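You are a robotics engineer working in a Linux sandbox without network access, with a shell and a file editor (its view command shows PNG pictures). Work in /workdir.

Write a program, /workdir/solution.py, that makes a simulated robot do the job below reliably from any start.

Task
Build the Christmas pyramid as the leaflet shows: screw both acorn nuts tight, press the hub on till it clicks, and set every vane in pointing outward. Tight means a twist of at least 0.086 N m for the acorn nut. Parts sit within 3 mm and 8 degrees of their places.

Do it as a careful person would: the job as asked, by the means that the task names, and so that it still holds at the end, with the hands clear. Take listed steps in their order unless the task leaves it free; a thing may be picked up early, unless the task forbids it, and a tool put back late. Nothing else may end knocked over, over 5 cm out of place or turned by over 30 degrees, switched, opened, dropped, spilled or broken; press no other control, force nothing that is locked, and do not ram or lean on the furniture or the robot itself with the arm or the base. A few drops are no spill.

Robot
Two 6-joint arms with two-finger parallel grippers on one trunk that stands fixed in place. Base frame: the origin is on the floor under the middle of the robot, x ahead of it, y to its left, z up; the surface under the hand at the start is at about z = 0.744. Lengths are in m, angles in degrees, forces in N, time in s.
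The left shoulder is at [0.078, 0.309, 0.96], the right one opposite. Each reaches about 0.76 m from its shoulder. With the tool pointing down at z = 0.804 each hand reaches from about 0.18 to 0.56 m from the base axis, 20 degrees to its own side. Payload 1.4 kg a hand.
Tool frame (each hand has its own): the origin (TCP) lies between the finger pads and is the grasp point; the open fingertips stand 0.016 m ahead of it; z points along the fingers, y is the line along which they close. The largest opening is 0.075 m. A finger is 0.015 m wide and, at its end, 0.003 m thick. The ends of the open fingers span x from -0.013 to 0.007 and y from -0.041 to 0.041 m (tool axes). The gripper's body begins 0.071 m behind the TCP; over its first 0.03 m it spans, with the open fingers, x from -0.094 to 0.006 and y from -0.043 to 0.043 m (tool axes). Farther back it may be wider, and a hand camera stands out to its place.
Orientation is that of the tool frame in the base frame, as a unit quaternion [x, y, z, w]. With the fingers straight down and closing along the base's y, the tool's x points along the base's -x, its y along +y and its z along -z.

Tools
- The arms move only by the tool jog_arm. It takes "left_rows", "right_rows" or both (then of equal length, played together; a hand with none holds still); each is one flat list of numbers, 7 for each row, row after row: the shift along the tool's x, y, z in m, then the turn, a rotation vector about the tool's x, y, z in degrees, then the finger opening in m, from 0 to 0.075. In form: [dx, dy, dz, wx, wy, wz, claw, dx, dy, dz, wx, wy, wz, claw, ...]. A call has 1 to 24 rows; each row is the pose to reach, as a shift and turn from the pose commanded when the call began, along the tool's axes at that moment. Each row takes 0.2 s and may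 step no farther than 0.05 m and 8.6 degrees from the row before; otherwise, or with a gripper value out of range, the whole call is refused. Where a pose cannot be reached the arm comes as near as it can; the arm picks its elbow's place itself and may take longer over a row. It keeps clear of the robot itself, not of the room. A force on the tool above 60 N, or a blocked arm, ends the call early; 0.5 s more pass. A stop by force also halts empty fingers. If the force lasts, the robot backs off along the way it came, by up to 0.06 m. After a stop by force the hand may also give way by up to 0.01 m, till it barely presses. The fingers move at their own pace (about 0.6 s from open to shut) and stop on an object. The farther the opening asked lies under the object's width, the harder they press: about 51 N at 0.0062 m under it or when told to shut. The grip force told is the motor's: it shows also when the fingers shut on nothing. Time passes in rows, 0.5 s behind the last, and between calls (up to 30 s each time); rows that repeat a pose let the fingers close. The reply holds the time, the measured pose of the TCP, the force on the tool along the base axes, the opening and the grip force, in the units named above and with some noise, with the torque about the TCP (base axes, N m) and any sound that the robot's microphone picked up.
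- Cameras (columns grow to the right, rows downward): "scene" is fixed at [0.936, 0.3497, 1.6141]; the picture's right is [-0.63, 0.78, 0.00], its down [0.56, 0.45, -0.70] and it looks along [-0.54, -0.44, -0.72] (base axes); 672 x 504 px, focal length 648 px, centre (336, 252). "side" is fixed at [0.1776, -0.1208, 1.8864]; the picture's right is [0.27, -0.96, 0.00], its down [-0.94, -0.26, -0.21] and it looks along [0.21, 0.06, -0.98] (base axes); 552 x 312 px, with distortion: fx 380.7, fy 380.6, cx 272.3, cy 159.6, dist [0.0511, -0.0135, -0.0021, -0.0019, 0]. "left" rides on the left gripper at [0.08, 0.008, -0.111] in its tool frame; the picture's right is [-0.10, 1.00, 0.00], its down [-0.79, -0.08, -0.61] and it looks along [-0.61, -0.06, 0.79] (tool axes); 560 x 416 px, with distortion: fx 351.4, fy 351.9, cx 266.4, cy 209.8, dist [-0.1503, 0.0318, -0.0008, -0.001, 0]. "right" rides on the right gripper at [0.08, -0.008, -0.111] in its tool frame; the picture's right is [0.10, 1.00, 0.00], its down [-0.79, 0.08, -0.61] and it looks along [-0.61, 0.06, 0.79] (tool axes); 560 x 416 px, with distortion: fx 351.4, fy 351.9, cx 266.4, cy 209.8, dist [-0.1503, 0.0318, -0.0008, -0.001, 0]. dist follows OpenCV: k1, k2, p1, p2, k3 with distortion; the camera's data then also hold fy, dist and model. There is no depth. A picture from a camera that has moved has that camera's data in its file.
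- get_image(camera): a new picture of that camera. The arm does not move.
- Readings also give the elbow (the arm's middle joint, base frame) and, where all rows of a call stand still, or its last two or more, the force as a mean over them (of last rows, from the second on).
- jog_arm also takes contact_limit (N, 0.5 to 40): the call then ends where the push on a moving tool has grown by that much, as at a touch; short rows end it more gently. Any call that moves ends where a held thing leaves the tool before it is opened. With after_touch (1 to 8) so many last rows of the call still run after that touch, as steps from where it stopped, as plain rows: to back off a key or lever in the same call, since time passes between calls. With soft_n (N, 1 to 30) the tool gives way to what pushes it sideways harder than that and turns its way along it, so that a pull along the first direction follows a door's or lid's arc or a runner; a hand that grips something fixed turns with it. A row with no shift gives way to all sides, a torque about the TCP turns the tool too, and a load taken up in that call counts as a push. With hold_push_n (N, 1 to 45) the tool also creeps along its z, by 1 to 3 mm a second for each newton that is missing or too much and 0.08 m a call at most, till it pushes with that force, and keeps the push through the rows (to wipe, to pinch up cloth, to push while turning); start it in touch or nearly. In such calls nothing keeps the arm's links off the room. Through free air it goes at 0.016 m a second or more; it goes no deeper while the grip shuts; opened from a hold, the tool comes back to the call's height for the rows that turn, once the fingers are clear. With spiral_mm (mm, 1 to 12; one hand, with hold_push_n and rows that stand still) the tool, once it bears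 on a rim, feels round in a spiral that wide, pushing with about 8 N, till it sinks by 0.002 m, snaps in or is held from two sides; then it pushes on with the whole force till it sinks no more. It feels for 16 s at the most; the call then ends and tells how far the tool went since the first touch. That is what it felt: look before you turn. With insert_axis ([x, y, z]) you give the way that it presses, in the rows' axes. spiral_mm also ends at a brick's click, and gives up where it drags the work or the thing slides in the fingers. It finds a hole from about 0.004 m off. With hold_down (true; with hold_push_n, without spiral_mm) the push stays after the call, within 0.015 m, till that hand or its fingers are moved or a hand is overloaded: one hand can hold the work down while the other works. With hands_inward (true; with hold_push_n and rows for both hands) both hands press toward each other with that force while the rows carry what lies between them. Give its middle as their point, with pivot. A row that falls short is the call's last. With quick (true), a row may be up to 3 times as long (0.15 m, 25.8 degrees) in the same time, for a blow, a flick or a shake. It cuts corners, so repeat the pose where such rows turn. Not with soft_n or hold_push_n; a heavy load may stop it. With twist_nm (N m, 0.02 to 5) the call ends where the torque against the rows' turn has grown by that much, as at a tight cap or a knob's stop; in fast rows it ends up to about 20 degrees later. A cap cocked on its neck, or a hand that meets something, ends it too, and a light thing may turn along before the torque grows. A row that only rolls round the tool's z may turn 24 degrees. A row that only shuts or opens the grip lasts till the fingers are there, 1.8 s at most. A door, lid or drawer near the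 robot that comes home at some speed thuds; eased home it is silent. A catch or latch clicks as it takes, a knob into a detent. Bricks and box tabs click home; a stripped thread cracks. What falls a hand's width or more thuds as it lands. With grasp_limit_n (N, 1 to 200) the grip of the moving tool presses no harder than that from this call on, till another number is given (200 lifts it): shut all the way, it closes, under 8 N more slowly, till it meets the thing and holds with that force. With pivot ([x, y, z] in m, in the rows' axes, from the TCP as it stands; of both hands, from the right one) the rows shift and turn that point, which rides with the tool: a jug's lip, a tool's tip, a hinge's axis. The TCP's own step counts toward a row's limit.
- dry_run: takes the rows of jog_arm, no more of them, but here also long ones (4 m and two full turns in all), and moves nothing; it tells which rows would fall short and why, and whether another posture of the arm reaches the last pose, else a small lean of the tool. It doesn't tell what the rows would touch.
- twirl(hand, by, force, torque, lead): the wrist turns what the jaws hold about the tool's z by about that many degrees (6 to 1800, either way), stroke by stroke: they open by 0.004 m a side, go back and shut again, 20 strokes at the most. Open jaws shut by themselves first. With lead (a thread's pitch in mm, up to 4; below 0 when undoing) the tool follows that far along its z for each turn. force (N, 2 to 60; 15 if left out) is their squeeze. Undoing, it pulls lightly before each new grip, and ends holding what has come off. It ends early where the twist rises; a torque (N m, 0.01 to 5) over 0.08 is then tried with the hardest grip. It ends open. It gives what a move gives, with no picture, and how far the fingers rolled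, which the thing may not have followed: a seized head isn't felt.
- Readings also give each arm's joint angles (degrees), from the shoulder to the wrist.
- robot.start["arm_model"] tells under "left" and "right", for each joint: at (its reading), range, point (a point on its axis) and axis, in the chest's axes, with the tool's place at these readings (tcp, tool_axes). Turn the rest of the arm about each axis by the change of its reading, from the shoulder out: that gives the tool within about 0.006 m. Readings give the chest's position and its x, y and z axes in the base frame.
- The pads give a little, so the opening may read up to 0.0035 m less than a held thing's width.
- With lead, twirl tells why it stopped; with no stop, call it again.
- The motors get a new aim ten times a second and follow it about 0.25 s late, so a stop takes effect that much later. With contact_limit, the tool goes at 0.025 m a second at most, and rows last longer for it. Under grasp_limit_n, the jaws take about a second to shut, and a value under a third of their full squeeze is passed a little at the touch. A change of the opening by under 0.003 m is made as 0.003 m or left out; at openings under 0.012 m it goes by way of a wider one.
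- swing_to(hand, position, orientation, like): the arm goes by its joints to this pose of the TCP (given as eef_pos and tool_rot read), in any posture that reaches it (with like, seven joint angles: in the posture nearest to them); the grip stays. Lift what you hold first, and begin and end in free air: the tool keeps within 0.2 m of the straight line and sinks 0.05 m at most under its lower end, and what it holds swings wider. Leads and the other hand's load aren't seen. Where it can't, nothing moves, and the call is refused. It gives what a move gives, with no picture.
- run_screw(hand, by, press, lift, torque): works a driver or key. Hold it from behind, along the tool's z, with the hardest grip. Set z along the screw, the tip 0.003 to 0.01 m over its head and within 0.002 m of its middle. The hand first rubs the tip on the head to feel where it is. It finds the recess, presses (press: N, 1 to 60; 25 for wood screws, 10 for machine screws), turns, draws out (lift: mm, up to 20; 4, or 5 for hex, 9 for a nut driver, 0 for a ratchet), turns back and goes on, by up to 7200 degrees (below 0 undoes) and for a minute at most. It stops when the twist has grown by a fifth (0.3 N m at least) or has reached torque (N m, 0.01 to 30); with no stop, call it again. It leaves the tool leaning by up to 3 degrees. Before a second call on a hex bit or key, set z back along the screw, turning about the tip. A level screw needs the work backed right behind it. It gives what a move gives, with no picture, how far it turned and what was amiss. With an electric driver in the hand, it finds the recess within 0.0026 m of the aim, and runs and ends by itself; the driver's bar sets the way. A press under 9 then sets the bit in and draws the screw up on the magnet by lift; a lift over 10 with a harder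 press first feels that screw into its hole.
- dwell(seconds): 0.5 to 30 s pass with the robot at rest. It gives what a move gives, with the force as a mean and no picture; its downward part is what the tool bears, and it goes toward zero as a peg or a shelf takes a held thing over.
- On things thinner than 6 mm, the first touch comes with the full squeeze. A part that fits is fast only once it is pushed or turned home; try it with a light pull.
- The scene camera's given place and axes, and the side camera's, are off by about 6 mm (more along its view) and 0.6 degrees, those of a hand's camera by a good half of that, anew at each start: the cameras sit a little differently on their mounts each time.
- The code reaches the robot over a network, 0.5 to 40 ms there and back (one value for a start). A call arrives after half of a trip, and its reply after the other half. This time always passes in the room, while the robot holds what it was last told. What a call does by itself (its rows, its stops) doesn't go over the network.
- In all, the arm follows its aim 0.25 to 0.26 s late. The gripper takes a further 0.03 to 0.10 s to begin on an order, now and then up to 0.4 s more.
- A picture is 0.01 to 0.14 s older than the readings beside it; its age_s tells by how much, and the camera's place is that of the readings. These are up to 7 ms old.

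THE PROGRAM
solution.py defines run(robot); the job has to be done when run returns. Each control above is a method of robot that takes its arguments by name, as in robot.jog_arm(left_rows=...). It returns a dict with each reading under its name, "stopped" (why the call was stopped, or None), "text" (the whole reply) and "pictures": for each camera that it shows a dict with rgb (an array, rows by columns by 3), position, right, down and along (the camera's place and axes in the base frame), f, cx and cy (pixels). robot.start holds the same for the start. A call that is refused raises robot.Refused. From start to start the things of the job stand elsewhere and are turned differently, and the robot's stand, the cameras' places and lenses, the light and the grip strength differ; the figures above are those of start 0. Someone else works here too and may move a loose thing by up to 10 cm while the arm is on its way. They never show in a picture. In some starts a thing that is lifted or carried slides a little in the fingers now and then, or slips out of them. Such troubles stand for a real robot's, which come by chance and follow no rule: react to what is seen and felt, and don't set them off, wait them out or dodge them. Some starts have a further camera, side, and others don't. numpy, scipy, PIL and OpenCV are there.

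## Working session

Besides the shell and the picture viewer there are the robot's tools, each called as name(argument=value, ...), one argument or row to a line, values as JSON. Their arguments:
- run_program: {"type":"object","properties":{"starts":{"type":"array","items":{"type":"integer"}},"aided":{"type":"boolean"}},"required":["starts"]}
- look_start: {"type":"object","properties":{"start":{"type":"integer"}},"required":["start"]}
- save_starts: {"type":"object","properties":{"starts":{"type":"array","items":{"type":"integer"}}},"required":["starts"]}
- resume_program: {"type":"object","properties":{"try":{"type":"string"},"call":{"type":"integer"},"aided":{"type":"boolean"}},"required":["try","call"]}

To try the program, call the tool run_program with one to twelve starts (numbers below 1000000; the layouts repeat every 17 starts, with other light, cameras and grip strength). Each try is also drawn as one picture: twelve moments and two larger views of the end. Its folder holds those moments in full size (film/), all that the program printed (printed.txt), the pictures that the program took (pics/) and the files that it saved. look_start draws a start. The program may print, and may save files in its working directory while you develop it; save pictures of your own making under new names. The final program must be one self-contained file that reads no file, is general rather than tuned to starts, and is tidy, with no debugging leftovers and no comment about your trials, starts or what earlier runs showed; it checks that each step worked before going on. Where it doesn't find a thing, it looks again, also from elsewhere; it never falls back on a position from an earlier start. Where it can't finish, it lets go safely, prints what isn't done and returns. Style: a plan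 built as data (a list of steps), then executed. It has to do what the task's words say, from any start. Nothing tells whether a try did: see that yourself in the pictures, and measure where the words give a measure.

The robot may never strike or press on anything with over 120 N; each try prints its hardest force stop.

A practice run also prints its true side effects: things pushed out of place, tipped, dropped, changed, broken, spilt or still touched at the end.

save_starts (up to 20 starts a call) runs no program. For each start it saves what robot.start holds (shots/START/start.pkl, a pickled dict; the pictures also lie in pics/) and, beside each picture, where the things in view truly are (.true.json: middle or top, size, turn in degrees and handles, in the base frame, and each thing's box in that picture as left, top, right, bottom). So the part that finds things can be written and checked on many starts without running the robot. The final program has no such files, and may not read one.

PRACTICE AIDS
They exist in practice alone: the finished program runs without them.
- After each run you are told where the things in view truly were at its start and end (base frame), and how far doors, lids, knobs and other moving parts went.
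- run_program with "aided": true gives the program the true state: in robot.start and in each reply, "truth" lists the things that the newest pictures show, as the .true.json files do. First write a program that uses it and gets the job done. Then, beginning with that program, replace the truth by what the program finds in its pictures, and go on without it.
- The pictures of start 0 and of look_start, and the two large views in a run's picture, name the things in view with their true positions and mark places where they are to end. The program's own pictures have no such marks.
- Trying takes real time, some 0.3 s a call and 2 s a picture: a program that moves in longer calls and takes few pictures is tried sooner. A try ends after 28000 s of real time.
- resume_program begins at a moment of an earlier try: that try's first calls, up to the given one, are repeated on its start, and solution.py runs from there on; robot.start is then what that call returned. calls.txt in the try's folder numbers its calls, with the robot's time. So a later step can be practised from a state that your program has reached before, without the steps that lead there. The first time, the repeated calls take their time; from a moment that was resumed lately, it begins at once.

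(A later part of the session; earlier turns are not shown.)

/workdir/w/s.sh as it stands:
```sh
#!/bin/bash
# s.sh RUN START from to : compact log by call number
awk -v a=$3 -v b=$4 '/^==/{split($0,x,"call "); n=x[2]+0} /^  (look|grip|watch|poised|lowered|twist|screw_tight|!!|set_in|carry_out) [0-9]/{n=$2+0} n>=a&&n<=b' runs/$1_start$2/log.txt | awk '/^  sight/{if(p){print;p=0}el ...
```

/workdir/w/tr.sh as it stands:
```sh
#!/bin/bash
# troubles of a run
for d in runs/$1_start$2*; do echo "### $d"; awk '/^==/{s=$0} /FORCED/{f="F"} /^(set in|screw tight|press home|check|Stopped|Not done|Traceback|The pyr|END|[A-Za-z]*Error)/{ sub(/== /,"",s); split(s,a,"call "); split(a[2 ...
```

run_program(
  starts=[100,101,102,103,104,105,106,107,108,109,110,111],
)

```text
start 100: the program ran to its end; ended at 1972 s after 897 calls; force stops 0; side effects: none; picture: runs/045_start100/film.png
truly, at the start (base frame, m): carousel with spindle middle [0.535, 0.201, 0.826], turned -56.0 degrees; turned angel middle [0.445, 0.31, 0.771], turned -26.0 degrees; turned spruce middle [0.362, 0.324, 0.772], turned 13.0 degrees; turned pillar middle [0.548, 0.302, 0.82], turned -86.0 degrees; turned pillar middle [0.543, 0.362, 0.82], turned -86.0 degrees; cross beam middle [0.32, -0.015, 0.76], turned -86.0 degrees; pyramid vane middle [0.543, -0.18, 0.773], turned 4.0 degrees; pyramid vane middle [0.549, -0.259, 0.773], turned 4.0 degrees; pyramid vane middle [0.554, -0.339, 0.773], turned 4.0 degrees; pyramid vane middle [0.393, -0.19, 0.773], turned 4.0 degrees; pyramid vane middle [0.399, -0.27, 0.773], turned 4.0 degrees; pyramid vane middle [0.405, -0.35, 0.773], turned 4.0 degrees; wax tea light middle [0.273, 0.221, 0.751], turned -69.0 degrees; wax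 tea light middle [0.347, 0.253, 0.755], turned 43.0 degrees; wax tea light middle [0.477, 0.407, 0.751], turned -170.0 degrees; wax tea light middle [0.306, 0.377, 0.755], turned 52.0 degrees
truly, at the end (base frame, m): carousel with spindle middle [0.479, -0.004, 0.847], turned 101.0 degrees; turned angel middle [0.449, -0.011, 0.795], turned 135.0 degrees; turned spruce middle [0.51, 0.001, 0.796], turned -37.0 degrees; turned pillar middle [0.485, -0.078, 0.825], turned -89.0 degrees; turned pillar middle [0.474, 0.07, 0.824], turned -89.0 degrees; cross beam middle [0.48, -0.004, 0.883], turned -86.0 degrees; pyramid vane middle [0.417, -0.025, 0.933], turned -162.0 degrees; pyramid vane middle [0.466, -0.068, 0.933], turned -102.0 degrees; pyramid vane middle [0.431, 0.039, 0.933], turned 138.0 degrees; pyramid vane middle [0.542, 0.016, 0.933], turned 18.0 degrees; pyramid vane middle [0.528, -0.048, 0.933], turned -42.0 degrees; pyramid vane middle [0.493, 0.06, 0.933], turned 78.0 degrees; wax tea light middle [0.548, -0.05, 0.767], turned 172.0 degrees; wax tea light middle [0.541, 0.051, 0.767], turned -29.0 degrees; wax tea light middle [0.411, 0.042, 0.767], turned 139.0 degrees; wax tea light middle [0.418, -0.06, 0.767], turned -154.0 degrees

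start 101: the program ran to its end; ended at 1797 s after 823 calls; force stops 0; side effects: none; picture: runs/045_start101/film.png
truly, at the start (base frame, m): carousel with spindle middle [0.494, 0.185, 0.827], turned -67.0 degrees; turned angel middle [0.487, 0.419, 0.746], turned 150.0 degrees; turned spruce middle [0.461, 0.327, 0.773], turned 112.0 degrees; turned pillar middle [0.525, 0.282, 0.821], turned -97.0 degrees; turned pillar middle [0.533, 0.342, 0.821], turned -97.0 degrees; cross beam middle [0.243, 0.014, 0.761], turned -97.0 degrees; pyramid vane middle [0.43, -0.19, 0.774], turned -7.0 degrees; pyramid vane middle [0.421, -0.269, 0.774], turned -7.0 degrees; pyramid vane middle [0.411, -0.349, 0.774], turned -7.0 degrees; pyramid vane middle [0.281, -0.172, 0.774], turned -7.0 degrees; pyramid vane middle [0.272, -0.252, 0.774], turned -7.0 degrees; pyramid vane middle [0.262, -0.331, 0.774], turned -7.0 degrees; wax tea light middle [0.227, 0.149, 0.752], turned 76.0 degrees; wax tea light middle [0.283, 0.252, 0.756], turned 33.0 degrees; wax tea light middle [0.31, 0.309, 0.756], turned 76.0 degrees; wax tea light middle [0.338, 0.381, 0.756], turned 82.0 degrees
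truly, at the end (base frame, m): carousel with spindle middle [0.405, -0.005, 0.848], turned -10.0 degrees; turned angel middle [0.399, -0.035, 0.797], turned 169.0 degrees; turned spruce middle [0.41, 0.025, 0.797], turned 161.0 degrees; turned pillar middle [0.394, -0.078, 0.825], turned -101.0 degrees; turned pillar middle [0.416, 0.068, 0.825], turned -102.0 degrees; cross beam middle [0.405, -0.005, 0.883], turned -98.0 degrees; pyramid vane middle [0.389, 0.059, 0.934], turned 103.0 degrees; pyramid vane middle [0.342, 0.014, 0.934], turned 163.0 degrees; pyramid vane middle [0.452, 0.04, 0.934], turned 43.0 degrees; pyramid vane middle [0.467, -0.024, 0.934], turned -17.0 degrees; pyramid vane middle [0.357, -0.05, 0.934], turned -137.0 degrees; pyramid vane middle [0.42, -0.069, 0.934], turned -77.0 degrees; wax tea light middle [0.476, 0.036, 0.768], turned 146.0 degrees; wax tea light middle [0.461, -0.066, 0.768], turned 29.0 degrees; wax tea light middle [0.332, -0.046, 0.768], turned 56.0 degrees; wax tea light middle [0.347, 0.055, 0.768], turned 80.0 degrees

start 102: the program ran to its end; ended at 3603 s after 1655 calls; force stops 0; side effects: none; picture: runs/045_start102/film.png
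truly, at the start (base frame, m): carousel with spindle middle [0.526, 0.007, 0.835], turned -171.0 degrees; turned angel middle [0.485, 0.249, 0.769], turned -110.0 degrees; turned spruce middle [0.336, 0.182, 0.781], turned 5.0 degrees; turned pillar middle [0.557, 0.122, 0.829], turned -96.0 degrees; turned pillar middle [0.563, 0.182, 0.829], turned -96.0 degrees; cross beam middle [0.28, -0.152, 0.769], turned -96.0 degrees; pyramid vane middle [0.472, -0.351, 0.782], turned -6.0 degrees; pyramid vane middle [0.464, -0.431, 0.782], turned -6.0 degrees; pyramid vane middle [0.456, -0.511, 0.782], turned -6.0 degrees; pyramid vane middle [0.322, -0.337, 0.782], turned -6.0 degrees; pyramid vane middle [0.314, -0.416, 0.782], turned -6.0 degrees; pyramid vane middle [0.307, -0.496, 0.782], turned -6.0 degrees; wax tea light middle [0.341, 0.044, 0.764], turned 177.0 degrees; wax tea light middle [0.269, 0.07, 0.76], turned -146.0 degrees; wax tea light middle [0.332, 0.135, 0.764], turned -96.0 degrees; wax tea light middle [0.336, 0.26, 0.759], turned -126.0 degrees
truly, at the end (base frame, m): carousel with spindle middle [0.523, -0.197, 0.856], turned -32.0 degrees; turned angel middle [0.54, -0.17, 0.805], turned -157.0 degrees; turned spruce middle [0.506, -0.223, 0.805], turned 141.0 degrees; turned pillar middle [0.466, -0.151, 0.833], turned 138.0 degrees; turned pillar middle [0.58, -0.244, 0.833], turned 138.0 degrees; cross beam middle [0.522, -0.197, 0.891], turned -39.0 degrees; pyramid vane middle [0.577, -0.16, 0.942], turned 35.0 degrees; pyramid vane middle [0.578, -0.181, 0.786], turned -111.0 degrees; pyramid vane middle [0.456, -0.511, 0.782], turned -6.0 degrees; pyramid vane middle [0.322, -0.337, 0.782], turned -6.0 degrees; pyramid vane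 middle [0.314, -0.416, 0.782], turned -6.0 degrees; pyramid vane middle [0.307, -0.496, 0.782], turned -6.0 degrees; wax tea light middle [0.522, -0.28, 0.776], turned 52.0 degrees; wax tea light middle [0.443, -0.216, 0.776], turned -51.0 degrees; wax tea light middle [0.524, -0.114, 0.776], turned -93.0 degrees; wax tea light middle [0.604, -0.178, 0.776], turned 38.0 degrees

start 103: the program ran to its end; ended at 1876 s after 841 calls; force stops 0; side effects: none; picture: runs/045_start103/film.png
truly, at the start (base frame, m): carousel with spindle middle [0.505, 0.116, 0.828], turned -57.0 degrees; turned angel middle [0.36, 0.215, 0.773], turned 146.0 degrees; turned spruce middle [0.534, 0.376, 0.746], turned 12.0 degrees; turned pillar middle [0.52, 0.217, 0.822], turned -87.0 degrees; turned pillar middle [0.517, 0.277, 0.822], turned -87.0 degrees; cross beam middle [0.286, -0.095, 0.762], turned -87.0 degrees; pyramid vane middle [0.506, -0.264, 0.775], turned 3.0 degrees; pyramid vane middle [0.51, -0.344, 0.775], turned 3.0 degrees; pyramid vane middle [0.514, -0.424, 0.775], turned 3.0 degrees; pyramid vane middle [0.356, -0.272, 0.775], turned 3.0 degrees; pyramid vane middle [0.36, -0.352, 0.775], turned 3.0 degrees; pyramid vane middle [0.364, -0.432, 0.775], turned 3.0 degrees; wax tea light middle [0.303, 0.056, 0.757], turned -87.0 degrees; wax tea light middle [0.251, 0.303, 0.757], turned 43.0 degrees; wax tea light middle [0.284, 0.226, 0.757], turned 105.0 degrees; wax tea light middle [0.396, 0.319, 0.753], turned 1.0 degrees
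truly, at the end (base frame, m): carousel with spindle middle [0.447, -0.087, 0.849], turned -93.0 degrees; turned angel middle [0.416, -0.085, 0.797], turned 43.0 degrees; turned spruce middle [0.478, -0.089, 0.797], turned 47.0 degrees; turned pillar middle [0.45, -0.161, 0.826], turned -91.0 degrees; turned pillar middle [0.445, -0.014, 0.826], turned -91.0 degrees; cross beam middle [0.447, -0.087, 0.884], turned 92.0 degrees; pyramid vane middle [0.502, -0.123, 0.935], turned -33.0 degrees; pyramid vane middle [0.506, -0.058, 0.935], turned 27.0 degrees; pyramid vane middle [0.443, -0.153, 0.935], turned -93.0 degrees; pyramid vane middle [0.452, -0.022, 0.935], turned 87.0 degrees; pyramid vane middle [0.389, -0.116, 0.935], turned -153.0 degrees; pyramid vane middle [0.393, -0.051, 0.935], turned 147.0 degrees; wax tea light middle [0.515, -0.136, 0.769], turned -128.0 degrees; wax tea light middle [0.384, -0.141, 0.769], turned -121.0 degrees; wax tea light middle [0.51, -0.034, 0.769], turned -163.0 degrees; wax tea light middle [0.381, -0.039, 0.769], turned -38.0 degrees

start 104: the program ran to its end; ended at 1938 s after 885 calls; force stops 0; side effects: none; picture: runs/045_start104/film.png
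truly, at the start (base frame, m): carousel with spindle middle [0.525, 0.25, 0.83], turned -59.0 degrees; turned angel middle [0.443, 0.386, 0.776], turned -14.0 degrees; turned spruce middle [0.472, 0.462, 0.764], turned -135.0 degrees; turned pillar middle [0.544, 0.35, 0.825], turned -89.0 degrees; turned pillar middle [0.543, 0.41, 0.825], turned -89.0 degrees; cross beam middle [0.3, 0.046, 0.765], turned -89.0 degrees; pyramid vane middle [0.514, -0.131, 0.777], turned 1.0 degrees; pyramid vane middle [0.515, -0.21, 0.777], turned 1.0 degrees; pyramid vane middle [0.516, -0.29, 0.777], turned 1.0 degrees; pyramid vane middle [0.364, -0.133, 0.777], turned 1.0 degrees; pyramid vane middle [0.365, -0.213, 0.777], turned 1.0 degrees; pyramid vane middle [0.366, -0.293, 0.777], turned 1.0 degrees; wax tea light middle [0.278, 0.265, 0.76], turned 63.0 degrees; wax tea light middle [0.267, 0.404, 0.757], turned -72.0 degrees; wax tea light middle [0.35, 0.356, 0.76], turned 177.0 degrees; wax tea light middle [0.329, 0.432, 0.76], turned 6.0 degrees
truly, at the end (base frame, m): carousel with spindle middle [0.459, 0.049, 0.851], turned 26.0 degrees; turned angel middle [0.446, 0.077, 0.8], turned 79.0 degrees; turned spruce middle [0.472, 0.021, 0.8], turned 107.0 degrees; turned pillar middle [0.46, -0.025, 0.829], turned 177.0 degrees; turned pillar middle [0.458, 0.122, 0.829], turned -92.0 degrees; cross beam middle [0.459, 0.048, 0.887], turned -89.0 degrees; pyramid vane middle [0.395, 0.061, 0.937], turned 169.0 degrees; pyramid vane middle [0.417, -0.001, 0.937], turned -131.0 degrees; pyramid vane middle [0.481, -0.013, 0.937], turned -71.0 degrees; pyramid vane middle [0.438, 0.11, 0.937], turned 109.0 degrees; pyramid vane middle [0.523, 0.036, 0.937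], turned -11.0 degrees; pyramid vane middle [0.502, 0.098, 0.937], turned 49.0 degrees; wax tea light middle [0.525, -0.002, 0.772], turned -71.0 degrees; wax tea light middle [0.523, 0.101, 0.772], turned 18.0 degrees; wax tea light middle [0.395, -0.003, 0.772], turned 145.0 degrees; wax tea light middle [0.393, 0.099, 0.772], turned 36.0 degrees

start 105: the program ran to its end; ended at 1938 s after 876 calls; force stops 0; side effects: none; picture: runs/045_start105/film.png
truly, at the start (base frame, m): carousel with spindle middle [0.507, 0.141, 0.823], turned -65.0 degrees; turned angel middle [0.439, 0.302, 0.769], turned -82.0 degrees; turned spruce middle [0.468, 0.397, 0.742], turned 168.0 degrees; turned pillar middle [0.534, 0.239, 0.818], turned -95.0 degrees; turned pillar middle [0.539, 0.299, 0.818], turned -95.0 degrees; cross beam middle [0.262, -0.04, 0.758], turned -95.0 degrees; pyramid vane middle [0.458, -0.236, 0.77], turned -5.0 degrees; pyramid vane middle [0.451, -0.316, 0.77], turned -5.0 degrees; pyramid vane middle [0.445, -0.395, 0.77], turned -5.0 degrees; pyramid vane middle [0.308, -0.224, 0.77], turned -5.0 degrees; pyramid vane middle [0.302, -0.304, 0.77], turned -5.0 degrees; pyramid vane middle [0.295, -0.383, 0.77], turned -5.0 degrees; wax tea light middle [0.298, 0.108, 0.753], turned -95.0 degrees; wax tea light middle [0.304, 0.178, 0.753], turned -95.0 degrees; wax tea light middle [0.309, 0.248, 0.753], turned -95.0 degrees; wax tea light middle [0.307, 0.306, 0.753], turned 179.0 degrees
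truly, at the end (base frame, m): carousel with spindle middle [0.43, -0.055, 0.844], turned 142.0 degrees; turned angel middle [0.41, -0.079, 0.793], turned 130.0 degrees; turned spruce middle [0.449, -0.03, 0.793], turned -164.0 degrees; turned pillar middle [0.408, -0.125, 0.822], turned -112.0 degrees; turned pillar middle [0.453, 0.016, 0.822], turned -111.0 degrees; cross beam middle [0.43, -0.054, 0.88], turned -107.0 degrees; pyramid vane middle [0.426, -0.12, 0.93], turned -94.0 degrees; pyramid vane middle [0.484, -0.091, 0.93], turned -34.0 degrees; pyramid vane middle [0.371, -0.083, 0.931], turned -154.0 degrees; pyramid vane middle [0.489, -0.026, 0.93], turned 26.0 degrees; pyramid vane middle [0.435, 0.011, 0.93], turned 86.0 degrees; pyramid vane middle [0.376, -0.018, 0.93], turned 146.0 degrees; wax tea light middle [0.477, -0.123, 0.765], turned -89.0 degrees; wax tea light middle [0.508, -0.026, 0.765], turned -109.0 degrees; wax tea light middle [0.352, -0.083, 0.765], turned 129.0 degrees; wax tea light middle [0.384, 0.015, 0.765], turned -155.0 degrees

start 106: the program ran to its end; ended at 1922 s after 925 calls; force stops 0; side effects: none; picture: runs/045_start106/film.png
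truly, at the start (base frame, m): carousel with spindle middle [0.574, 0.069, 0.833], turned -76.0 degrees; turned angel middle [0.535, 0.187, 0.778], turned -119.0 degrees; turned spruce middle [0.564, 0.237, 0.779], turned -79.0 degrees; turned pillar middle [0.601, 0.181, 0.827], turned -91.0 degrees; turned pillar middle [0.602, 0.241, 0.827], turned -91.0 degrees; cross beam middle [0.346, -0.113, 0.767], turned -91.0 degrees; pyramid vane middle [0.552, -0.298, 0.78], turned -1.0 degrees; pyramid vane middle [0.55, -0.378, 0.78], turned -1.0 degrees; pyramid vane middle [0.549, -0.458, 0.78], turned -1.0 degrees; pyramid vane middle [0.402, -0.294, 0.78], turned -1.0 degrees; pyramid vane middle [0.4, -0.374, 0.78], turned -1.0 degrees; pyramid vane middle [0.399, -0.454, 0.78], turned -1.0 degrees; wax tea light middle [0.339, 0.043, 0.762], turned -13.0 degrees; wax tea light middle [0.307, 0.116, 0.75], turned -1.0 degrees; wax tea light middle [0.421, 0.225, 0.762], turned 128.0 degrees; wax tea light middle [0.411, 0.302, 0.756], turned -101.0 degrees
truly, at the end (base frame, m): carousel with spindle middle [0.505, -0.117, 0.854], turned -159.0 degrees; turned angel middle [0.516, -0.146, 0.802], turned 118.0 degrees; turned spruce middle [0.494, -0.088, 0.803], turned -169.0 degrees; turned pillar middle [0.503, -0.191, 0.831], turned -95.0 degrees; turned pillar middle [0.507, -0.043, 0.831], turned -95.0 degrees; cross beam middle [0.504, -0.117, 0.889], turned 88.0 degrees; pyramid vane middle [0.474, -0.059, 0.94], turned 118.0 degrees; pyramid vane middle [0.54, -0.061, 0.94], turned 58.0 degrees; pyramid vane middle [0.57, -0.119, 0.94], turned -2.0 degrees; pyramid vane middle [0.47, -0.172, 0.94], turned -122.0 degrees; pyramid vane middle [0.535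, -0.175, 0.94], turned -62.0 degrees; pyramid vane middle [0.439, -0.115, 0.94], turned 178.0 degrees; wax tea light middle [0.571, -0.067, 0.774], turned -114.0 degrees; wax tea light middle [0.569, -0.17, 0.774], turned 111.0 degrees; wax tea light middle [0.438, -0.166, 0.774], turned 139.0 degrees; wax tea light middle [0.441, -0.064, 0.774], turned -99.0 degrees

start 107: the program ran to its end; ended at 2075 s after 925 calls; force stops 0; side effects: none; picture: runs/045_start107/film.png
truly, at the start (base frame, m): carousel with spindle middle [0.452, 0.184, 0.825], turned -60.0 degrees; turned angel middle [0.424, 0.4, 0.759], turned 21.0 degrees; turned spruce middle [0.412, 0.326, 0.771], turned 71.0 degrees; turned pillar middle [0.472, 0.284, 0.82], turned -90.0 degrees; turned pillar middle [0.471, 0.344, 0.82], turned -90.0 degrees; cross beam middle [0.224, -0.016, 0.76], turned -90.0 degrees; pyramid vane middle [0.435, -0.196, 0.772], turned 0.0 degrees; pyramid vane middle [0.435, -0.276, 0.772], turned 0.0 degrees; pyramid vane middle [0.435, -0.356, 0.772], turned 0.0 degrees; pyramid vane middle [0.285, -0.196, 0.772], turned 0.0 degrees; pyramid vane middle [0.285, -0.276, 0.772], turned 0.0 degrees; pyramid vane middle [0.285, -0.356, 0.772], turned 0.0 degrees; wax tea light middle [0.247, 0.134, 0.755], turned -90.0 degrees; wax tea light middle [0.184, 0.215, 0.749], turned 167.0 degrees; wax tea light middle [0.247, 0.274, 0.755], turned -90.0 degrees; wax tea light middle [0.264, 0.347, 0.755], turned -18.0 degrees
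truly, at the end (base frame, m): carousel with spindle middle [0.389, -0.023, 0.846], turned 139.0 degrees; turned angel middle [0.369, -0.046, 0.795], turned -138.0 degrees; turned spruce middle [0.41, 0.001, 0.795], turned 60.0 degrees; turned pillar middle [0.386, -0.096, 0.824], turned -96.0 degrees; turned pillar middle [0.391, 0.051, 0.824], turned -95.0 degrees; cross beam middle [0.388, -0.023, 0.882], turned -92.0 degrees; pyramid vane middle [0.394, -0.088, 0.932], turned -85.0 degrees; pyramid vane middle [0.448, -0.051, 0.932], turned -25.0 degrees; pyramid vane middle [0.335, -0.06, 0.932], turned -145.0 degrees; pyramid vane middle [0.443, 0.014, 0.933], turned 35.0 degrees; pyramid vane middle [0.384, 0.043, 0.932], turned 95.0 degrees; pyramid vane middle [0.33, 0.005, 0.932], turned 155.0 degrees; wax tea light middle [0.452, -0.076, 0.767], turned -126.0 degrees; wax tea light middle [0.325, 0.031, 0.767], turned -130.0 degrees; wax tea light middle [0.456, 0.027, 0.767], turned -11.0 degrees; wax tea light middle [0.321, -0.071, 0.767], turned 174.0 degrees

start 108: the program ran to its end; ended at 2255 s after 1068 calls; force stops 0; side effects: none; picture: runs/045_start108/film.png
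truly, at the start (base frame, m): carousel with spindle middle [0.622, 0.17, 0.835], turned -66.0 degrees; turned angel middle [0.603, 0.413, 0.754], turned 168.0 degrees; turned spruce middle [0.5, 0.375, 0.781], turned 133.0 degrees; turned pillar middle [0.653, 0.267, 0.83], turned -96.0 degrees; turned pillar middle [0.66, 0.326, 0.83], turned -96.0 degrees; cross beam middle [0.372, -0.004, 0.77], turned -96.0 degrees; pyramid vane middle [0.561, -0.206, 0.782], turned -6.0 degrees; pyramid vane middle [0.552, -0.285, 0.782], turned -6.0 degrees; pyramid vane middle [0.543, -0.365, 0.782], turned -6.0 degrees; pyramid vane middle [0.412, -0.189, 0.782], turned -6.0 degrees; pyramid vane middle [0.403, -0.269, 0.782], turned -6.0 degrees; pyramid vane middle [0.394, -0.348, 0.782], turned -6.0 degrees; wax tea light middle [0.377, 0.13, 0.765], turned 150.0 degrees; wax tea light middle [0.42, 0.212, 0.765], turned -96.0 degrees; wax tea light middle [0.428, 0.282, 0.765], turned -96.0 degrees; wax tea light middle [0.54, 0.314, 0.765], turned -150.0 degrees
truly, at the end (base frame, m): carousel with spindle middle [0.53, -0.022, 0.856], turned 56.0 degrees; turned angel middle [0.505, -0.004, 0.805], turned 144.0 degrees; turned spruce middle [0.556, -0.04, 0.805], turned -23.0 degrees; turned pillar middle [0.522, -0.095, 0.834], turned -100.0 degrees; turned pillar middle [0.538, 0.052, 0.834], turned -100.0 degrees; cross beam middle [0.53, -0.022, 0.892], turned -96.0 degrees; pyramid vane middle [0.475, 0.013, 0.942], turned 148.0 degrees; pyramid vane middle [0.472, -0.053, 0.942], turned -152.0 degrees; pyramid vane middle [0.527, -0.088, 0.942], turned -92.0 degrees; pyramid vane middle [0.533, 0.043, 0.942], turned 88.0 degrees; pyramid vane middle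 [0.585, -0.057, 0.942], turned -32.0 degrees; pyramid vane middle [0.588, 0.008, 0.942], turned 28.0 degrees; wax tea light middle [0.59, -0.081, 0.777], turned 127.0 degrees; wax tea light middle [0.6, 0.021, 0.777], turned 157.0 degrees; wax tea light middle [0.459, -0.065, 0.777], turned -66.0 degrees; wax tea light middle [0.47, 0.036, 0.777], turned -30.0 degrees

start 109: the program ran to its end; ended at 1911 s after 900 calls; force stops 0; side effects: none; picture: runs/045_start109/film.png
truly, at the start (base frame, m): carousel with spindle middle [0.564, -0.009, 0.832], turned -67.0 degrees; turned angel middle [0.423, 0.258, 0.751], turned -4.0 degrees; turned spruce middle [0.496, 0.256, 0.751], turned -10.0 degrees; turned pillar middle [0.596, 0.088, 0.826], turned -97.0 degrees; turned pillar middle [0.603, 0.148, 0.826], turned -97.0 degrees; cross beam middle [0.313, -0.18, 0.766], turned -97.0 degrees; pyramid vane middle [0.5, -0.384, 0.779], turned -7.0 degrees; pyramid vane middle [0.491, -0.463, 0.779], turned -7.0 degrees; pyramid vane middle [0.481, -0.543, 0.779], turned -7.0 degrees; pyramid vane middle [0.351, -0.366, 0.779], turned -7.0 degrees; pyramid vane middle [0.342, -0.445, 0.779], turned -7.0 degrees; pyramid vane middle [0.332, -0.525, 0.779], turned -7.0 degrees; wax tea light middle [0.334, -0.052, 0.761], turned -51.0 degrees; wax tea light middle [0.363, 0.036, 0.761], turned -97.0 degrees; wax tea light middle [0.455, 0.1, 0.761], turned 141.0 degrees; wax tea light middle [0.535, 0.098, 0.761], turned -31.0 degrees
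truly, at the end (base frame, m): carousel with spindle middle [0.471, -0.198, 0.853], turned 28.0 degrees; turned angel middle [0.485, -0.225, 0.802], turned -105.0 degrees; turned spruce middle [0.456, -0.17, 0.802], turned -59.0 degrees; turned pillar middle [0.462, -0.272, 0.83], turned -101.0 degrees; turned pillar middle [0.48, -0.125, 0.83], turned -99.0 degrees; cross beam middle [0.471, -0.199, 0.888], turned 83.0 degrees; pyramid vane middle [0.419, -0.157, 0.939], turned 142.0 degrees; pyramid vane middle [0.41, -0.222, 0.939], turned -158.0 degrees; pyramid vane middle [0.461, -0.263, 0.939], turned -98.0 degrees; pyramid vane middle [0.531, -0.173, 0.939], turned 22.0 degrees; pyramid vane middle [0.522, -0.238, 0.939], turned -38.0 degrees; pyramid vane middle [0.48, -0.133, 0.939], turned 82.0 degrees; wax tea light middle [0.53, -0.257, 0.773], turned -53.0 degrees; wax tea light middle [0.542, -0.155, 0.773], turned -107.0 degrees; wax tea light middle [0.399, -0.241, 0.773], turned 180.0 degrees; wax tea light middle [0.412, -0.139, 0.773], turned -31.0 degrees

start 110: the program ran to its end; ended at 2367 s after 1160 calls; force stops 0; side effects: none; picture: runs/045_start110/film.png
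truly, at the start (base frame, m): carousel with spindle middle [0.63, 0.099, 0.828], turned -67.0 degrees; turned angel middle [0.582, 0.206, 0.774], turned -97.0 degrees; turned spruce middle [0.464, 0.28, 0.774], turned 98.0 degrees; turned pillar middle [0.661, 0.196, 0.823], turned -97.0 degrees; turned pillar middle [0.668, 0.256, 0.823], turned -97.0 degrees; cross beam middle [0.379, -0.073, 0.763], turned -97.0 degrees; pyramid vane middle [0.567, -0.276, 0.776], turned -7.0 degrees; pyramid vane middle [0.558, -0.355, 0.776], turned -7.0 degrees; pyramid vane middle [0.548, -0.435, 0.776], turned -7.0 degrees; pyramid vane middle [0.418, -0.258, 0.776], turned -7.0 degrees; pyramid vane middle [0.409, -0.338, 0.776], turned -7.0 degrees; pyramid vane middle [0.399, -0.417, 0.776], turned -7.0 degrees; wax tea light middle [0.39, 0.293, 0.754], turned 178.0 degrees; wax tea light middle [0.405, 0.15, 0.758], turned 173.0 degrees; wax tea light middle [0.436, 0.213, 0.758], turned -97.0 degrees; wax tea light middle [0.536, 0.311, 0.758], turned 148.0 degrees
truly, at the end (base frame, m): carousel with spindle middle [0.535, -0.09, 0.849], turned 156.0 degrees; turned angel middle [0.522, -0.118, 0.798], turned -80.0 degrees; turned spruce middle [0.548, -0.062, 0.798], turned 24.0 degrees; turned pillar middle [0.526, -0.163, 0.827], turned -100.0 degrees; turned pillar middle [0.544, -0.016, 0.827], turned -100.0 degrees; cross beam middle [0.535, -0.089, 0.885], turned -97.0 degrees; pyramid vane middle [0.48, -0.055, 0.936], turned 148.0 degrees; pyramid vane middle [0.537, -0.024, 0.936], turned 88.0 degrees; pyramid vane middle [0.477, -0.121, 0.936], turned -152.0 degrees; pyramid vane middle [0.593, -0.059, 0.936], turned 28.0 degrees; pyramid vane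 middle [0.533, -0.155, 0.936], turned -92.0 degrees; pyramid vane middle [0.59, -0.125, 0.936], turned -32.0 degrees; wax tea light middle [0.477, -0.031, 0.77], turned -106.0 degrees; wax tea light middle [0.594, -0.148, 0.77], turned 163.0 degrees; wax tea light middle [0.607, -0.047, 0.77], turned -50.0 degrees; wax tea light middle [0.464, -0.132, 0.77], turned 54.0 degrees

start 111: the program ran to its end; ended at 2127 s after 1002 calls; force stops 0; side effects: none; picture: runs/045_start111/film.png
truly, at the start (base frame, m): carousel with spindle middle [0.633, 0.006, 0.838], turned -64.0 degrees; turned angel middle [0.499, 0.26, 0.757], turned -175.0 degrees; turned spruce middle [0.569, 0.206, 0.784], turned 94.0 degrees; turned pillar middle [0.66, 0.104, 0.833], turned -94.0 degrees; turned pillar middle [0.664, 0.164, 0.833], turned -94.0 degrees; cross beam middle [0.39, -0.178, 0.773], turned -94.0 degrees; pyramid vane middle [0.587, -0.372, 0.785], turned -4.0 degrees; pyramid vane middle [0.581, -0.452, 0.785], turned -4.0 degrees; pyramid vane middle [0.575, -0.532, 0.785], turned -4.0 degrees; pyramid vane middle [0.437, -0.361, 0.785], turned -4.0 degrees; pyramid vane middle [0.432, -0.441, 0.785], turned -4.0 degrees; pyramid vane middle [0.426, -0.521, 0.785], turned -4.0 degrees; wax tea light middle [0.425, -0.03, 0.768], turned -94.0 degrees; wax tea light middle [0.43, 0.04, 0.768], turned -94.0 degrees; wax tea light middle [0.435, 0.11, 0.768], turned -94.0 degrees; wax tea light middle [0.433, 0.204, 0.768], turned 79.0 degrees
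truly, at the end (base frame, m): carousel with spindle middle [0.548, -0.188, 0.859], turned -38.0 degrees; turned angel middle [0.568, -0.163, 0.808], turned -79.0 degrees; turned spruce middle [0.529, -0.213, 0.808], turned -143.0 degrees; turned pillar middle [0.546, -0.262, 0.837], turned -95.0 degrees; turned pillar middle [0.55, -0.114, 0.837], turned -91.0 degrees; cross beam middle [0.549, -0.188, 0.895], turned 88.0 degrees; pyramid vane middle [0.525, -0.249, 0.945], turned -111.0 degrees; pyramid vane middle [0.589, -0.239, 0.945], turned -51.0 degrees; pyramid vane middle [0.613, -0.178, 0.945], turned 9.0 degrees; pyramid vane middle [0.508, -0.137, 0.945], turned 129.0 degrees; pyramid vane middle [0.573, -0.127, 0.948], turned 69.0 degrees; pyramid vane middle [0.484, -0.198, 0.945], turned -171.0 degrees; wax tea light middle [0.612, -0.242, 0.78], turned -150.0 degrees; wax tea light middle [0.615, -0.139, 0.78], turned -146.0 degrees; wax tea light middle [0.482, -0.238, 0.78], turned -94.0 degrees; wax tea light middle [0.484, -0.136, 0.78], turned 82.0 degrees
```

```bash
cd /workdir && bash w/tr.sh 045 | cut -c1-200 | grep -v END
```

```text
### runs/045_start100
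  angel slipped @106
  vane cannot be set down as it is held @791
  The pyramid is built. @889
### runs/045_start101
  hub is not where it was @585
  The pyramid is built. @815
### runs/045_start102
  nut is not seen in its seat @552
  nut cannot be taken where it lies @606
  nut does not go in @613
  nut is not between the fingers @740
  nut does not go in @771
  nut is not between the fingers @859 @871
  nut does not go in @884 @971
  nut cannot be set down as it is held @1046
  vane cannot be set down as it is held @1353
  hub is not between the fingers @1377
  vane cannot be set down as it is held @1389
  vane does not go in @1420
  vane cannot be set down as it is held @1519 @1543 @1568
  hub is not between the fingers @1592 @1602 @1611 @1618 @1625 @1632 @1639 @1646
  Not done: set in vane, set in vane, set in vane, set in vane, check pyramid @1646
### runs/045_start103
  The pyramid is built. @832
### runs/045_start104
  tea light is not where it was @192
  The pyramid is built. @877
### runs/045_start105
  carousel is not where it was @26
  beam slipped @339 @349
  nut slipped @525
  The pyramid is built. @867
### runs/045_start106
  tea light is not where it was @225 @230
  The pyramid is built. @916
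### runs/045_start107
  spruce cannot be set down as it is held @79
  pillar slipped @325
  The pyramid is built. @914
### runs/045_start108
  tea light cannot be set down as it is held @161
  screw tight nut: the nut is not between the fingers @430
  check pyramid: a vane is not seen in its seat @1024
  The pyramid is built. @1060
### runs/045_start109
  The pyramid is built. @891
### runs/045_start110
  tea light does not go in @160
  vane cannot be set down as it is held @931
  vane does not go in @956
  The pyramid is built. @1151
### runs/045_start111
  spruce cannot be set down as it is held @76
  vane cannot be set down as it is held @892
  The pyramid is built. @994
```

```bash
cd /workdir && grep "^==" runs/045_start102/log.txt | sed -n 11,18p | cut -c1-60; X='rummage\|still_there [tahs]\|screw_tight\|twist' W=120 bash w/s.sh 045 102 552 680 | head -90
```

```text
== set in beam attempt 0 call 318 t 708 wall 1051 cpu 88
== set in nut attempt 0 call 351 t 772 wall 1160 cpu 93
== screw tight nut attempt 0 call 382 t 842 wall 1280 cpu 98
== set in nut attempt 0 call 552 t 1130 wall 2034 cpu 105
== set in nut attempt 1 call 606 t 1238 wall 2184 cpu 129
== set in nut attempt 2 call 613 t 1260 wall 2222 cpu 152
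== set in nut attempt 3 call 740 t 1656 wall 2702 cpu 253
== set in nut attempt 4 call 771 t 1735 wall 2793 cpu 267
== set in nut attempt 0 call 552 t 1130
 choose take nut L pose 0 grip 0 yaw 150 lean 28 cost 1.5
 look 557 l q 0.73 [0.2 -0.5 -0.5 0 -0.1 0] base [0 0 0] 
 pick nut q 0.86 68 [0.1 -0.1 0.1 0 0 0]
 grip 560 [0.3 0.2 0.5 0.1 -0.1 0] w 21.8
 watch 563 2 angle 98 dist 311
 look 564 r q 0.00 [0 -0.1 0.1 0 -0.1 0] base [0 0 0] LOOK?
 look 565 l q 0.43 [0.3 -1. 1.1 -0.1 0.1 -0.1] base [1.2 9. 3.1] LOOK?
 follow pillar [0 0 0 0 0 0] [0 74. 6.]
 sight nut q 0.87 65 [2.2 0.1 -2.3 -0.1 0 0.1] 0.89/19 0.71/46
 watch 568 2 angle 57 dist 309
 look 569 r q 0.00 [0 0 0 0 0 0] base [0 0 0] LOOK?
 look 570 l q 0.00 [0.1 0.2 -0.2 0 0 0.1] base [0 0 0] LOOK?
 follow pillar [0 0 0 0 0 0] [0 74. 6.]
 sight nut q 0.82 66 [-2. 0.1 3. -2.2 -3. 1.1] 0.64/22 0.80/44
 poised 572 [0.1 -0.5 -0.2 0 0 0]
 lowered 574 True [-3.9 4.1 -11.7 1.6 1.6 0] w 21.8
 look 575 r q 0.00 [0 0 0 0 0 0] base [0 0 0] LOOK?
 look 576 l q 0.00 [0 0.1 -0.1 0 0 0] base [0 0 0] LOOK?
 follow pillar [0 0 0 0 0 0] [0 74. 6.]
 sight nut q 0.84 52 [-0.5 0.3 0.1 -0.6 -1.7 0.6] 0.75/14 0.82/38
 SITS NOT [-4.2 4.9 -11.9 1.9 1.1 0]
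 look 578 r q 0.00 [0 0 0 0 0 0] base [0 0 0] LOOK?
 look 579 l q 0.00 [0 0.2 -0.1 0 0 0] base [0 0 0] LOOK?
 follow pillar [0 0 0 0 0 0] [0 74. 6.]
 sight nut q 0.84 64 [-0.9 -0.1 0.6 0.4 -2.3 -0.3] 0.79/21 0.82/43
 watch 582 2 angle 64 dist 309
 look 583 r q 0.00 [0 0 0 0 0 0] base [0 0 0] LOOK?
 look 584 l q 0.00 [0 0.1 -0.1 0 0 0] base [0 0 0] LOOK?
 follow pillar [0 0 0 0 0 0] [0 74. 6.]
 sight nut q 0.84 67 [0.1 0 0.6 -0.1 2. 0.1] 0.77/23 0.85/44
 poised 588 [-0.8 0 -0.3 0.2 0.3 0]
 lowered 590 True [-4.4 3.6 -12.7 1.1 1.3 -0.1] w 21.8
 look 591 r q 0.00 [0 0 0 0 0 0] base [0 0 0] LOOK?
 look 592 l q 0.00 [0 0.1 -0.1 0 0 0] base [0 0 0] LOOK?
 follow pillar [0 0 0 0 0 0] [0 74. 6.]
 sight nut q 0.84 56 [0.4 0 -0.4 0.1 0.8 -0.1] 0.82/14 0.83/42
 SITS NOT [-4.9 4. -12.6 1.2 1.6 0]
 look 594 r q 0.00 [0 0 0 0 0 0] base [0 0 0] LOOK?
 look 595 l q 0.00 [0 0.1 0 0 0 0] base [0 0 0] LOOK?
 follow pillar [0 0 0 0 0 0] [0 74. 6.]
 sight nut q 0.86 65 [-0.4 0 0.5 0 0.1 0] 0.83/21 0.86/44
 poised 597 [-0.4 0.1 -1.1 -0.1 -0.1 0.1]
 lowered 599 True [-3.6 3.4 -6.9 1.1 1.1 0.1] w 21.8
 look 600 r q 0.00 [0 0 0 0 0 0] base [0 0 0] LOOK?
 look 601 l q 0.00 [0 0 0 0 0 0] base [0 0 0] LOOK?
 follow pillar [0 0 0 0 0 0] [0 74. 6.]
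 sight nut q 0.84 55 [-0.3 0.2 -0.1 -0.5 -3.4 0.4] 0.73/15 0.84/40
 sits [-3.4 4.2 -6.9 0.9 -0.2 0]
 wind 603 j6 -52.1 w 21.8
 !! 604 jog_arm ['heard: thud']
 look 606 l q 0.00 [0 0 0 0 0 0] base [0 0 0] LOOK?
 follow pillar [0 0 0 0 0 0] [0 74. 6.]
 still_there nut q 0.44 51 [3. 0.1 0.7 -0.2 0 0]
set in nut: the nut is not seen in its seat
== set in nut attempt 1 call 606 t 1238
 inspect nut [-6. 85. 146.] tilt 0
 look 611 r q 0.00 [0 0 0 0 0 0] base [0 0 0] LOOK?
 look 613 r q 0.00 [0 0 0 0 0 0] base [0 0 0] LOOK?
 examine 0.76 nut [-18. 126. 18.] tilt 179
 choose take nut L pose 0 grip 0 yaw 0 lean -180 cost inf
 choose take nut L pose 0 grip 0 yaw 0 lean -180 cost inf
set in nut: the nut cannot be taken where it lies
== set in nut attempt 2 call 613 t 1260
 inspect nut [-18. 126. 18.] tilt 179
 look 616 r q 0.00 [0 0 0 0 0 0] base [0 0 0] LOOK?
 look 619 r q 0.00 [0 0 0 0 0 0] base [0 0 0] LOOK?
 examine 0.70 nut [-17. 126. 18.] tilt 179
 choose take nut L pose 0 grip 0 yaw 0 lean -180 cost inf
 choose take nut L pose 0 grip 0 yaw 0 lean -180 cost inf
 look 624 l q 0.00 [0 0 0 0 0 0] base [0 0 0] LOOK?
 inspect nut [-20 153. 18.] tilt 179
 look 629 l q 0.45 [-0.1 0.3 -0.4 0 0.1 0] base [11. -33.5 2.5] LOOK?
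 look 634 r q 0.00 [0 0 0 0 0 0] base [0 0 0] LOOK?
 examine 0.76 nut [-12. 145. 18.] tilt 179
 choose take nut L pose 0 grip 0 yaw 0 lean -180 cost inf
 choose take nut R pose 0 grip 0 yaw 0 lean 180 cost 1.8
 look 636 r q 0.46 [-0.4 -0.1 -0.1 -0.1 0 0.1] base [10.1 -5. -4.9] LOOK?
 inspect nut [-35. 129. 18.] tilt 179
 look 640 r q 0.00 [0.3 0.1 0.1 0.1 0 0] base [0 0 0] LOOK?
 look 642 r q 0.00 [0.1 0 0 0 0 0] base [0 0 0] LOOK?
 examine 0.80 nut [-28. 133. 20] tilt 179
 choose take nut L pose 0 grip 0 yaw 0 lean -180 cost inf
 choose take nut R pose 0 grip 0 yaw 0 lean 180 cost 0.8
 choose stopover nut L pose 9 grip 0 yaw 180 lean 148 cost 7.8
 look 647 l q 0.00 [0.1 -0.2 0.3 0 -0.1 0] base [0 0 0] LOOK?
 pick nut q 0.90 109 [-0.1 -0.6 0 1.6 -0.8 0]
 grip 650 [-0.2 -0.2 0.5 -0.1 0.1 0] w 21.8
 put_down [89. 308. 26.] [-0.1 -0.98 -0.19]
 look 654 l q 0.58 [0.1 -0.6 -0.2 0.1 0.1 0] base [-22.1 24.8 -6.5] 
```

```bash
cd /workdir && awk '/^== screw tight nut attempt 0 call 382/{f=1} /^== set in nut attempt 0 call 552/{f=0} f' runs/045_start102/log.txt | sed -E 's/ +/ /g; s/\[ /[/g; s/ F \[[^]]*\]//' | awk '/twist/{printf "%s:%s ", $4, $NF; t=1; next} {if(t)print ""; t=0; print}' | cut -c1-330 | head -70; awk '/^== set in nut attempt 0 call 351/{f=1} /^== screw tight nut attempt 0 call 382/{f=0} f' runs/045_start102/log.txt | sed -E 's/ +/ /g' | tail -14 | cut -c1-120
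```

```text
== screw tight nut attempt 0 call 382 t 842 wall 1280 cpu 98
 choose turning_hold nut R pose 13 grip 0 yaw 330 lean 0 cost 4.1
 look 385 r q 0.81 [0.7 0.7 1.3 0. 0.1 0. ] base [-0. 0. 0.1] 
 follow nut [-0.2 0.4 -0.1 0. 0. -0. ] [0. 0.3 139.6]
 grip 388 [-0.8 -0.1 0.8 0. 0.1 -0. ] w 22.1 g 10.8 T [0.02 0.03 0. ]
 screw_tight 390 j6 98.4 w 22.1 g 11.5 T [0.01 0.03 0.01]
 look 394 r q 0.80 [0. -0.1 -0.5 0.1 0.1 0. ] base [-0.2 0.7 0.2] 
 follow nut [0.2 -0.2 0.1 -0. -0. 0. ] [0.2 0.1 139.2]
 grip 396 [-0.8 -0. -1.6 0.1 0.3 -0.1] w 22.1 g 14.6 T [0.01 0.01 -0.01]
 screw_tight 398 j6 98.7 w 22.1 g 14.2 T [0.03 0.01 -0.01]
 grip 403 [-0.5 0. -1. -0. 0.4 0.1] w 22.1 g 10.9 T [0.02 -0.03 -0.03]
 screw_tight 405 j6 98.5 w 22.1 g 11.1 T [0.01 0.01 0.04]
 grip 410 [-0.4 -0.1 -1.8 -0. 0.4 -0.1] w 22.1 g 9.7 T [0.01 0.04 0.01]
 screw_tight 412 j6 98.4 w 22.1 g 9.6 T [0.01 -0.07 0.1 ]
 look 416 r q 0.80 [0. 0.8 0.1 0. -0.1 -0. ] base [0.1 -0.3 0.1] 
 follow nut [-0.2 0. 0.1 -0. 0. -0. ] [-0. 0.1 137.6]
 grip 418 [-0.5 -0.2 -0.8 0.1 0.2 0.1] w 22.1 g 10.0 T [-0.01 0. 0.01]
 screw_tight 420 j6 98.1 w 22.1 g 9.8 T [-0.03 -0.01 0. ]
 grip 425 [-0.5 -0.4 -1.1 0. 0.3 -0.2] w 22.3 g 11.0 T [0.01 0. -0.03]
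 screw_tight 427 j6 98.0 w 22.3 g 11.0 T [-0.01 -0.03 0.02]
 grip 432 [0.1 -0.4 -1.1 0. 0. -0.3] w 22.3 g 10.0 T [0.01 -0.04 -0.03]
 screw_tight 434 j6 97.9 w 22.3 g 10.1 T [-0.01 -0.01 0.04]
 look 438 r q 0.80 [0.3 -0.2 -0. -0.1 0. -0. ] base [-0.5 0.4 -0.1] 
 follow nut [0.2 -0. 0.1 0. -0. 0. ] [0.2 0.1 136.1]
 grip 440 [0. 0.3 -1.2 0.2 0. -0.3] w 22.1 g 9.6 T [-0.03 0.02 0.01]
 screw_tight 442 j6 98.1 w 22.1 g 9.5 T [0.02 0.08 0.04]
 grip 447 [-0. 0.2 0. 0.1 0. -0.1] w 22.1 g 10.5 T [-0.03 0. 0.02]
 screw_tight 449 j6 98.3 w 22.1 g 10.0 T [0.01 0.03 0.07]
 grip 454 [0.3 0.1 -0.9 0.1 0. -0.2] w 22.3 g 8.5 T [-0.03 -0.06 -0.03]
 screw_tight 456 j6 98.2 w 22.3 g 8.2 T [0.05 0.02 0.03]
 look 460 r q 0.81 [-0.1 0.1 0.1 0.1 -0. 0.1] base [0.7 -0.3 -0.1] 
 follow nut [-0.1 0. 0.1 -0. 0. -0. ] [0.1 0.1 134.5]
 grip 462 [-0.1 0.3 0.1 0. 0. -0.1] w 22.1 g 9.5 T [-0.02 0.05 0. ]
 !! 463 jog_arm ['stopped in row 18 (right hand): the torque grew by the amount asked; the commanded pose is now the measured one']
 screw_tight 463 j6 36.0 w 22.1 g 8.9 T [-0.04 0.01 -0.03]
 look 467 r q 0.81 [-0.2 -0.2 -0.3 -0. 0.1 -0. ] base [-0.3 0.3 0.1] 
 follow nut [-0.2 -0. 0.1 -0. 0. -0. ] [-0.1 0.1 134.2]
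 grip 469 [-0.2 0.3 -2.5 0.1 0.3 -0.1] w 21.6 g 32.7 T [-0.03 -0.01 0.03]
-81.5:0.08] -80.1:0.11] -78.1:0.14] -76.3:0.15] -74.4:0.12] -72.8:0.11] -71.0:0.14] -69.0:0.16] -66.9:] -65.6:0.19] -63.1:0.09] -61.2:0.11] -59.7:0.16] -57.9:0.15] -56.4:0.13] -54.0:0.07] -52.6:0.19] -50.5:0.12] -48.9:0.11] -47.2:0.12] -45.2:0.11] -43.7:0.11] -41.7:] -39.8:0.12] -38.0:] -36.5:] 
 !! 496 jog_arm ['stopped in row 4 (right hand): the torque grew by the amount asked; the commanded pose is now the measured one']
 screw_tight 496 j6 -45.4 w 21.6 g 32.9 T [-0.01 0.01 -0.01]
 look 500 r q 0.44 [0. -0.3 0.1 0. 0. 0. ] base [-3.7 1. 1.9] LOOK?
 follow nut [0.3 0.1 0. 0. 0. -0. ] [0.1 0.2 134.1]
 grip 502 [0.2 0.1 -0.9 0. -0. -0.3] w 21.6 g 32.3 T [-0.05 0.02 0. ]
-83.3:0.11] -82.0:] -80.0:0.17] -77.8:0.09] -76.0:0.09] -74.1:] -72.3:0.16] -70.6:0.11] -68.6:0.16] -66.8:0.11] -64.8:0.16] -63.2:0.11] -61.2:0.1] -59.8:0.18] -57.7:0.12] -55.9:0.06] -54.4:0.18] -52.1:0.13] -50.7:0.11] -48.6:0.17] -46.9:0.11] -45.2:] -43.5:0.14] -41.4:0.14] -39.6:0.12] -38.6:0.16] 
 !! 529 jog_arm ['stopped in row 4 (right hand): the torque grew by the amount asked; the commanded pose is now the measured one']
 screw_tight 529 j6 -48.9 w 21.6 g 32.6 T [-0.04 0.04 0.06]
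 look 533 r q 0.00 [-0. -0. -0. 0. -0. -0.] base [0. 0. 0.] LOOK?
 follow nut [-0.5 2.7 0.3 -0. -0. -0. ] [-0.4 2.9 134.3]
 grip 535 [0.2 -0.5 -1.4 -0.1 0.1 -0. ] w 21.8 g 31.1 T [-0.02 0.01 -0.01]
-82.9:0.09] -81.5:] -79.6:0.17] -77.8:0.12] -75.9:0.11] -73.9:0.17] -72.0:0.06] -70.1:0.16] -68.4:0.14] -66.4:0.13] -64.9:0.11] -62.7:0.09] -61.1:0.14] -59.3:0.19] -57.7:0.22] 
 sight nut q 0.86 62 [-0. -0.1 0.1 0.2 -0.5 -0. ] 0.86/16 0.79/46
 sight nut q 0.86 60 [-0.1 -0. 0.1 0. -0.6 -0. ] 0.86/16 0.80/44
 poised 371 [ 0.7 0. -0.3 -0. -0.2 -0. ]
 lowered 373 True [ 0.4 -0. 0.3 -0. -0.2 -0. ] w 21.8 g 18.0 F [1.1 0.7 1.7] T [0.01 0.02 0.01]
 look 374 l q 0.83 [-0.1 0. 0. -0. -0. 0. ] base [ 0.4 -0.2 -0.2] 
 look 375 r q 0.80 [-0.2 0.2 0.6 -0. -0.1 0.1] base [-0.3 -0. 0.2] 
 follow pillar [-0.2 -0.2 -0. -0.4 0.2 -0. ] [ -0.2 -74.2 5.9]
 sight nut q 0.85 59 [-0.2 0.1 0.2 -0. -0.5 0. ] 0.80/14 0.79/45
 sight nut q 0.86 57 [-0.6 0.1 0.5 0.3 -2.6 0.1] 0.81/14 0.82/43
 sits [ 0. 0. 0.8 0.7 -0.8 0. ]
 wind 379 j6 44.2 w 21.8 g 18.3 F [-1.2 -0.5 0.2] T [-0.01 -0.02 0.04]
 look 382 r q 0.82 [ 0.1 -0.4 -1.4 -0.2 0.1 -0. ] base [ 0.3 0.1 -0.3] 
 follow pillar [ 0.4 0.1 0.2 0.4 -0.3 0. ] [ 0.2 -74.1 6.2]
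 still_there nut q 0.84 69 [-0.4 0.1 0.5 -0.6 0.4 0. ]
```

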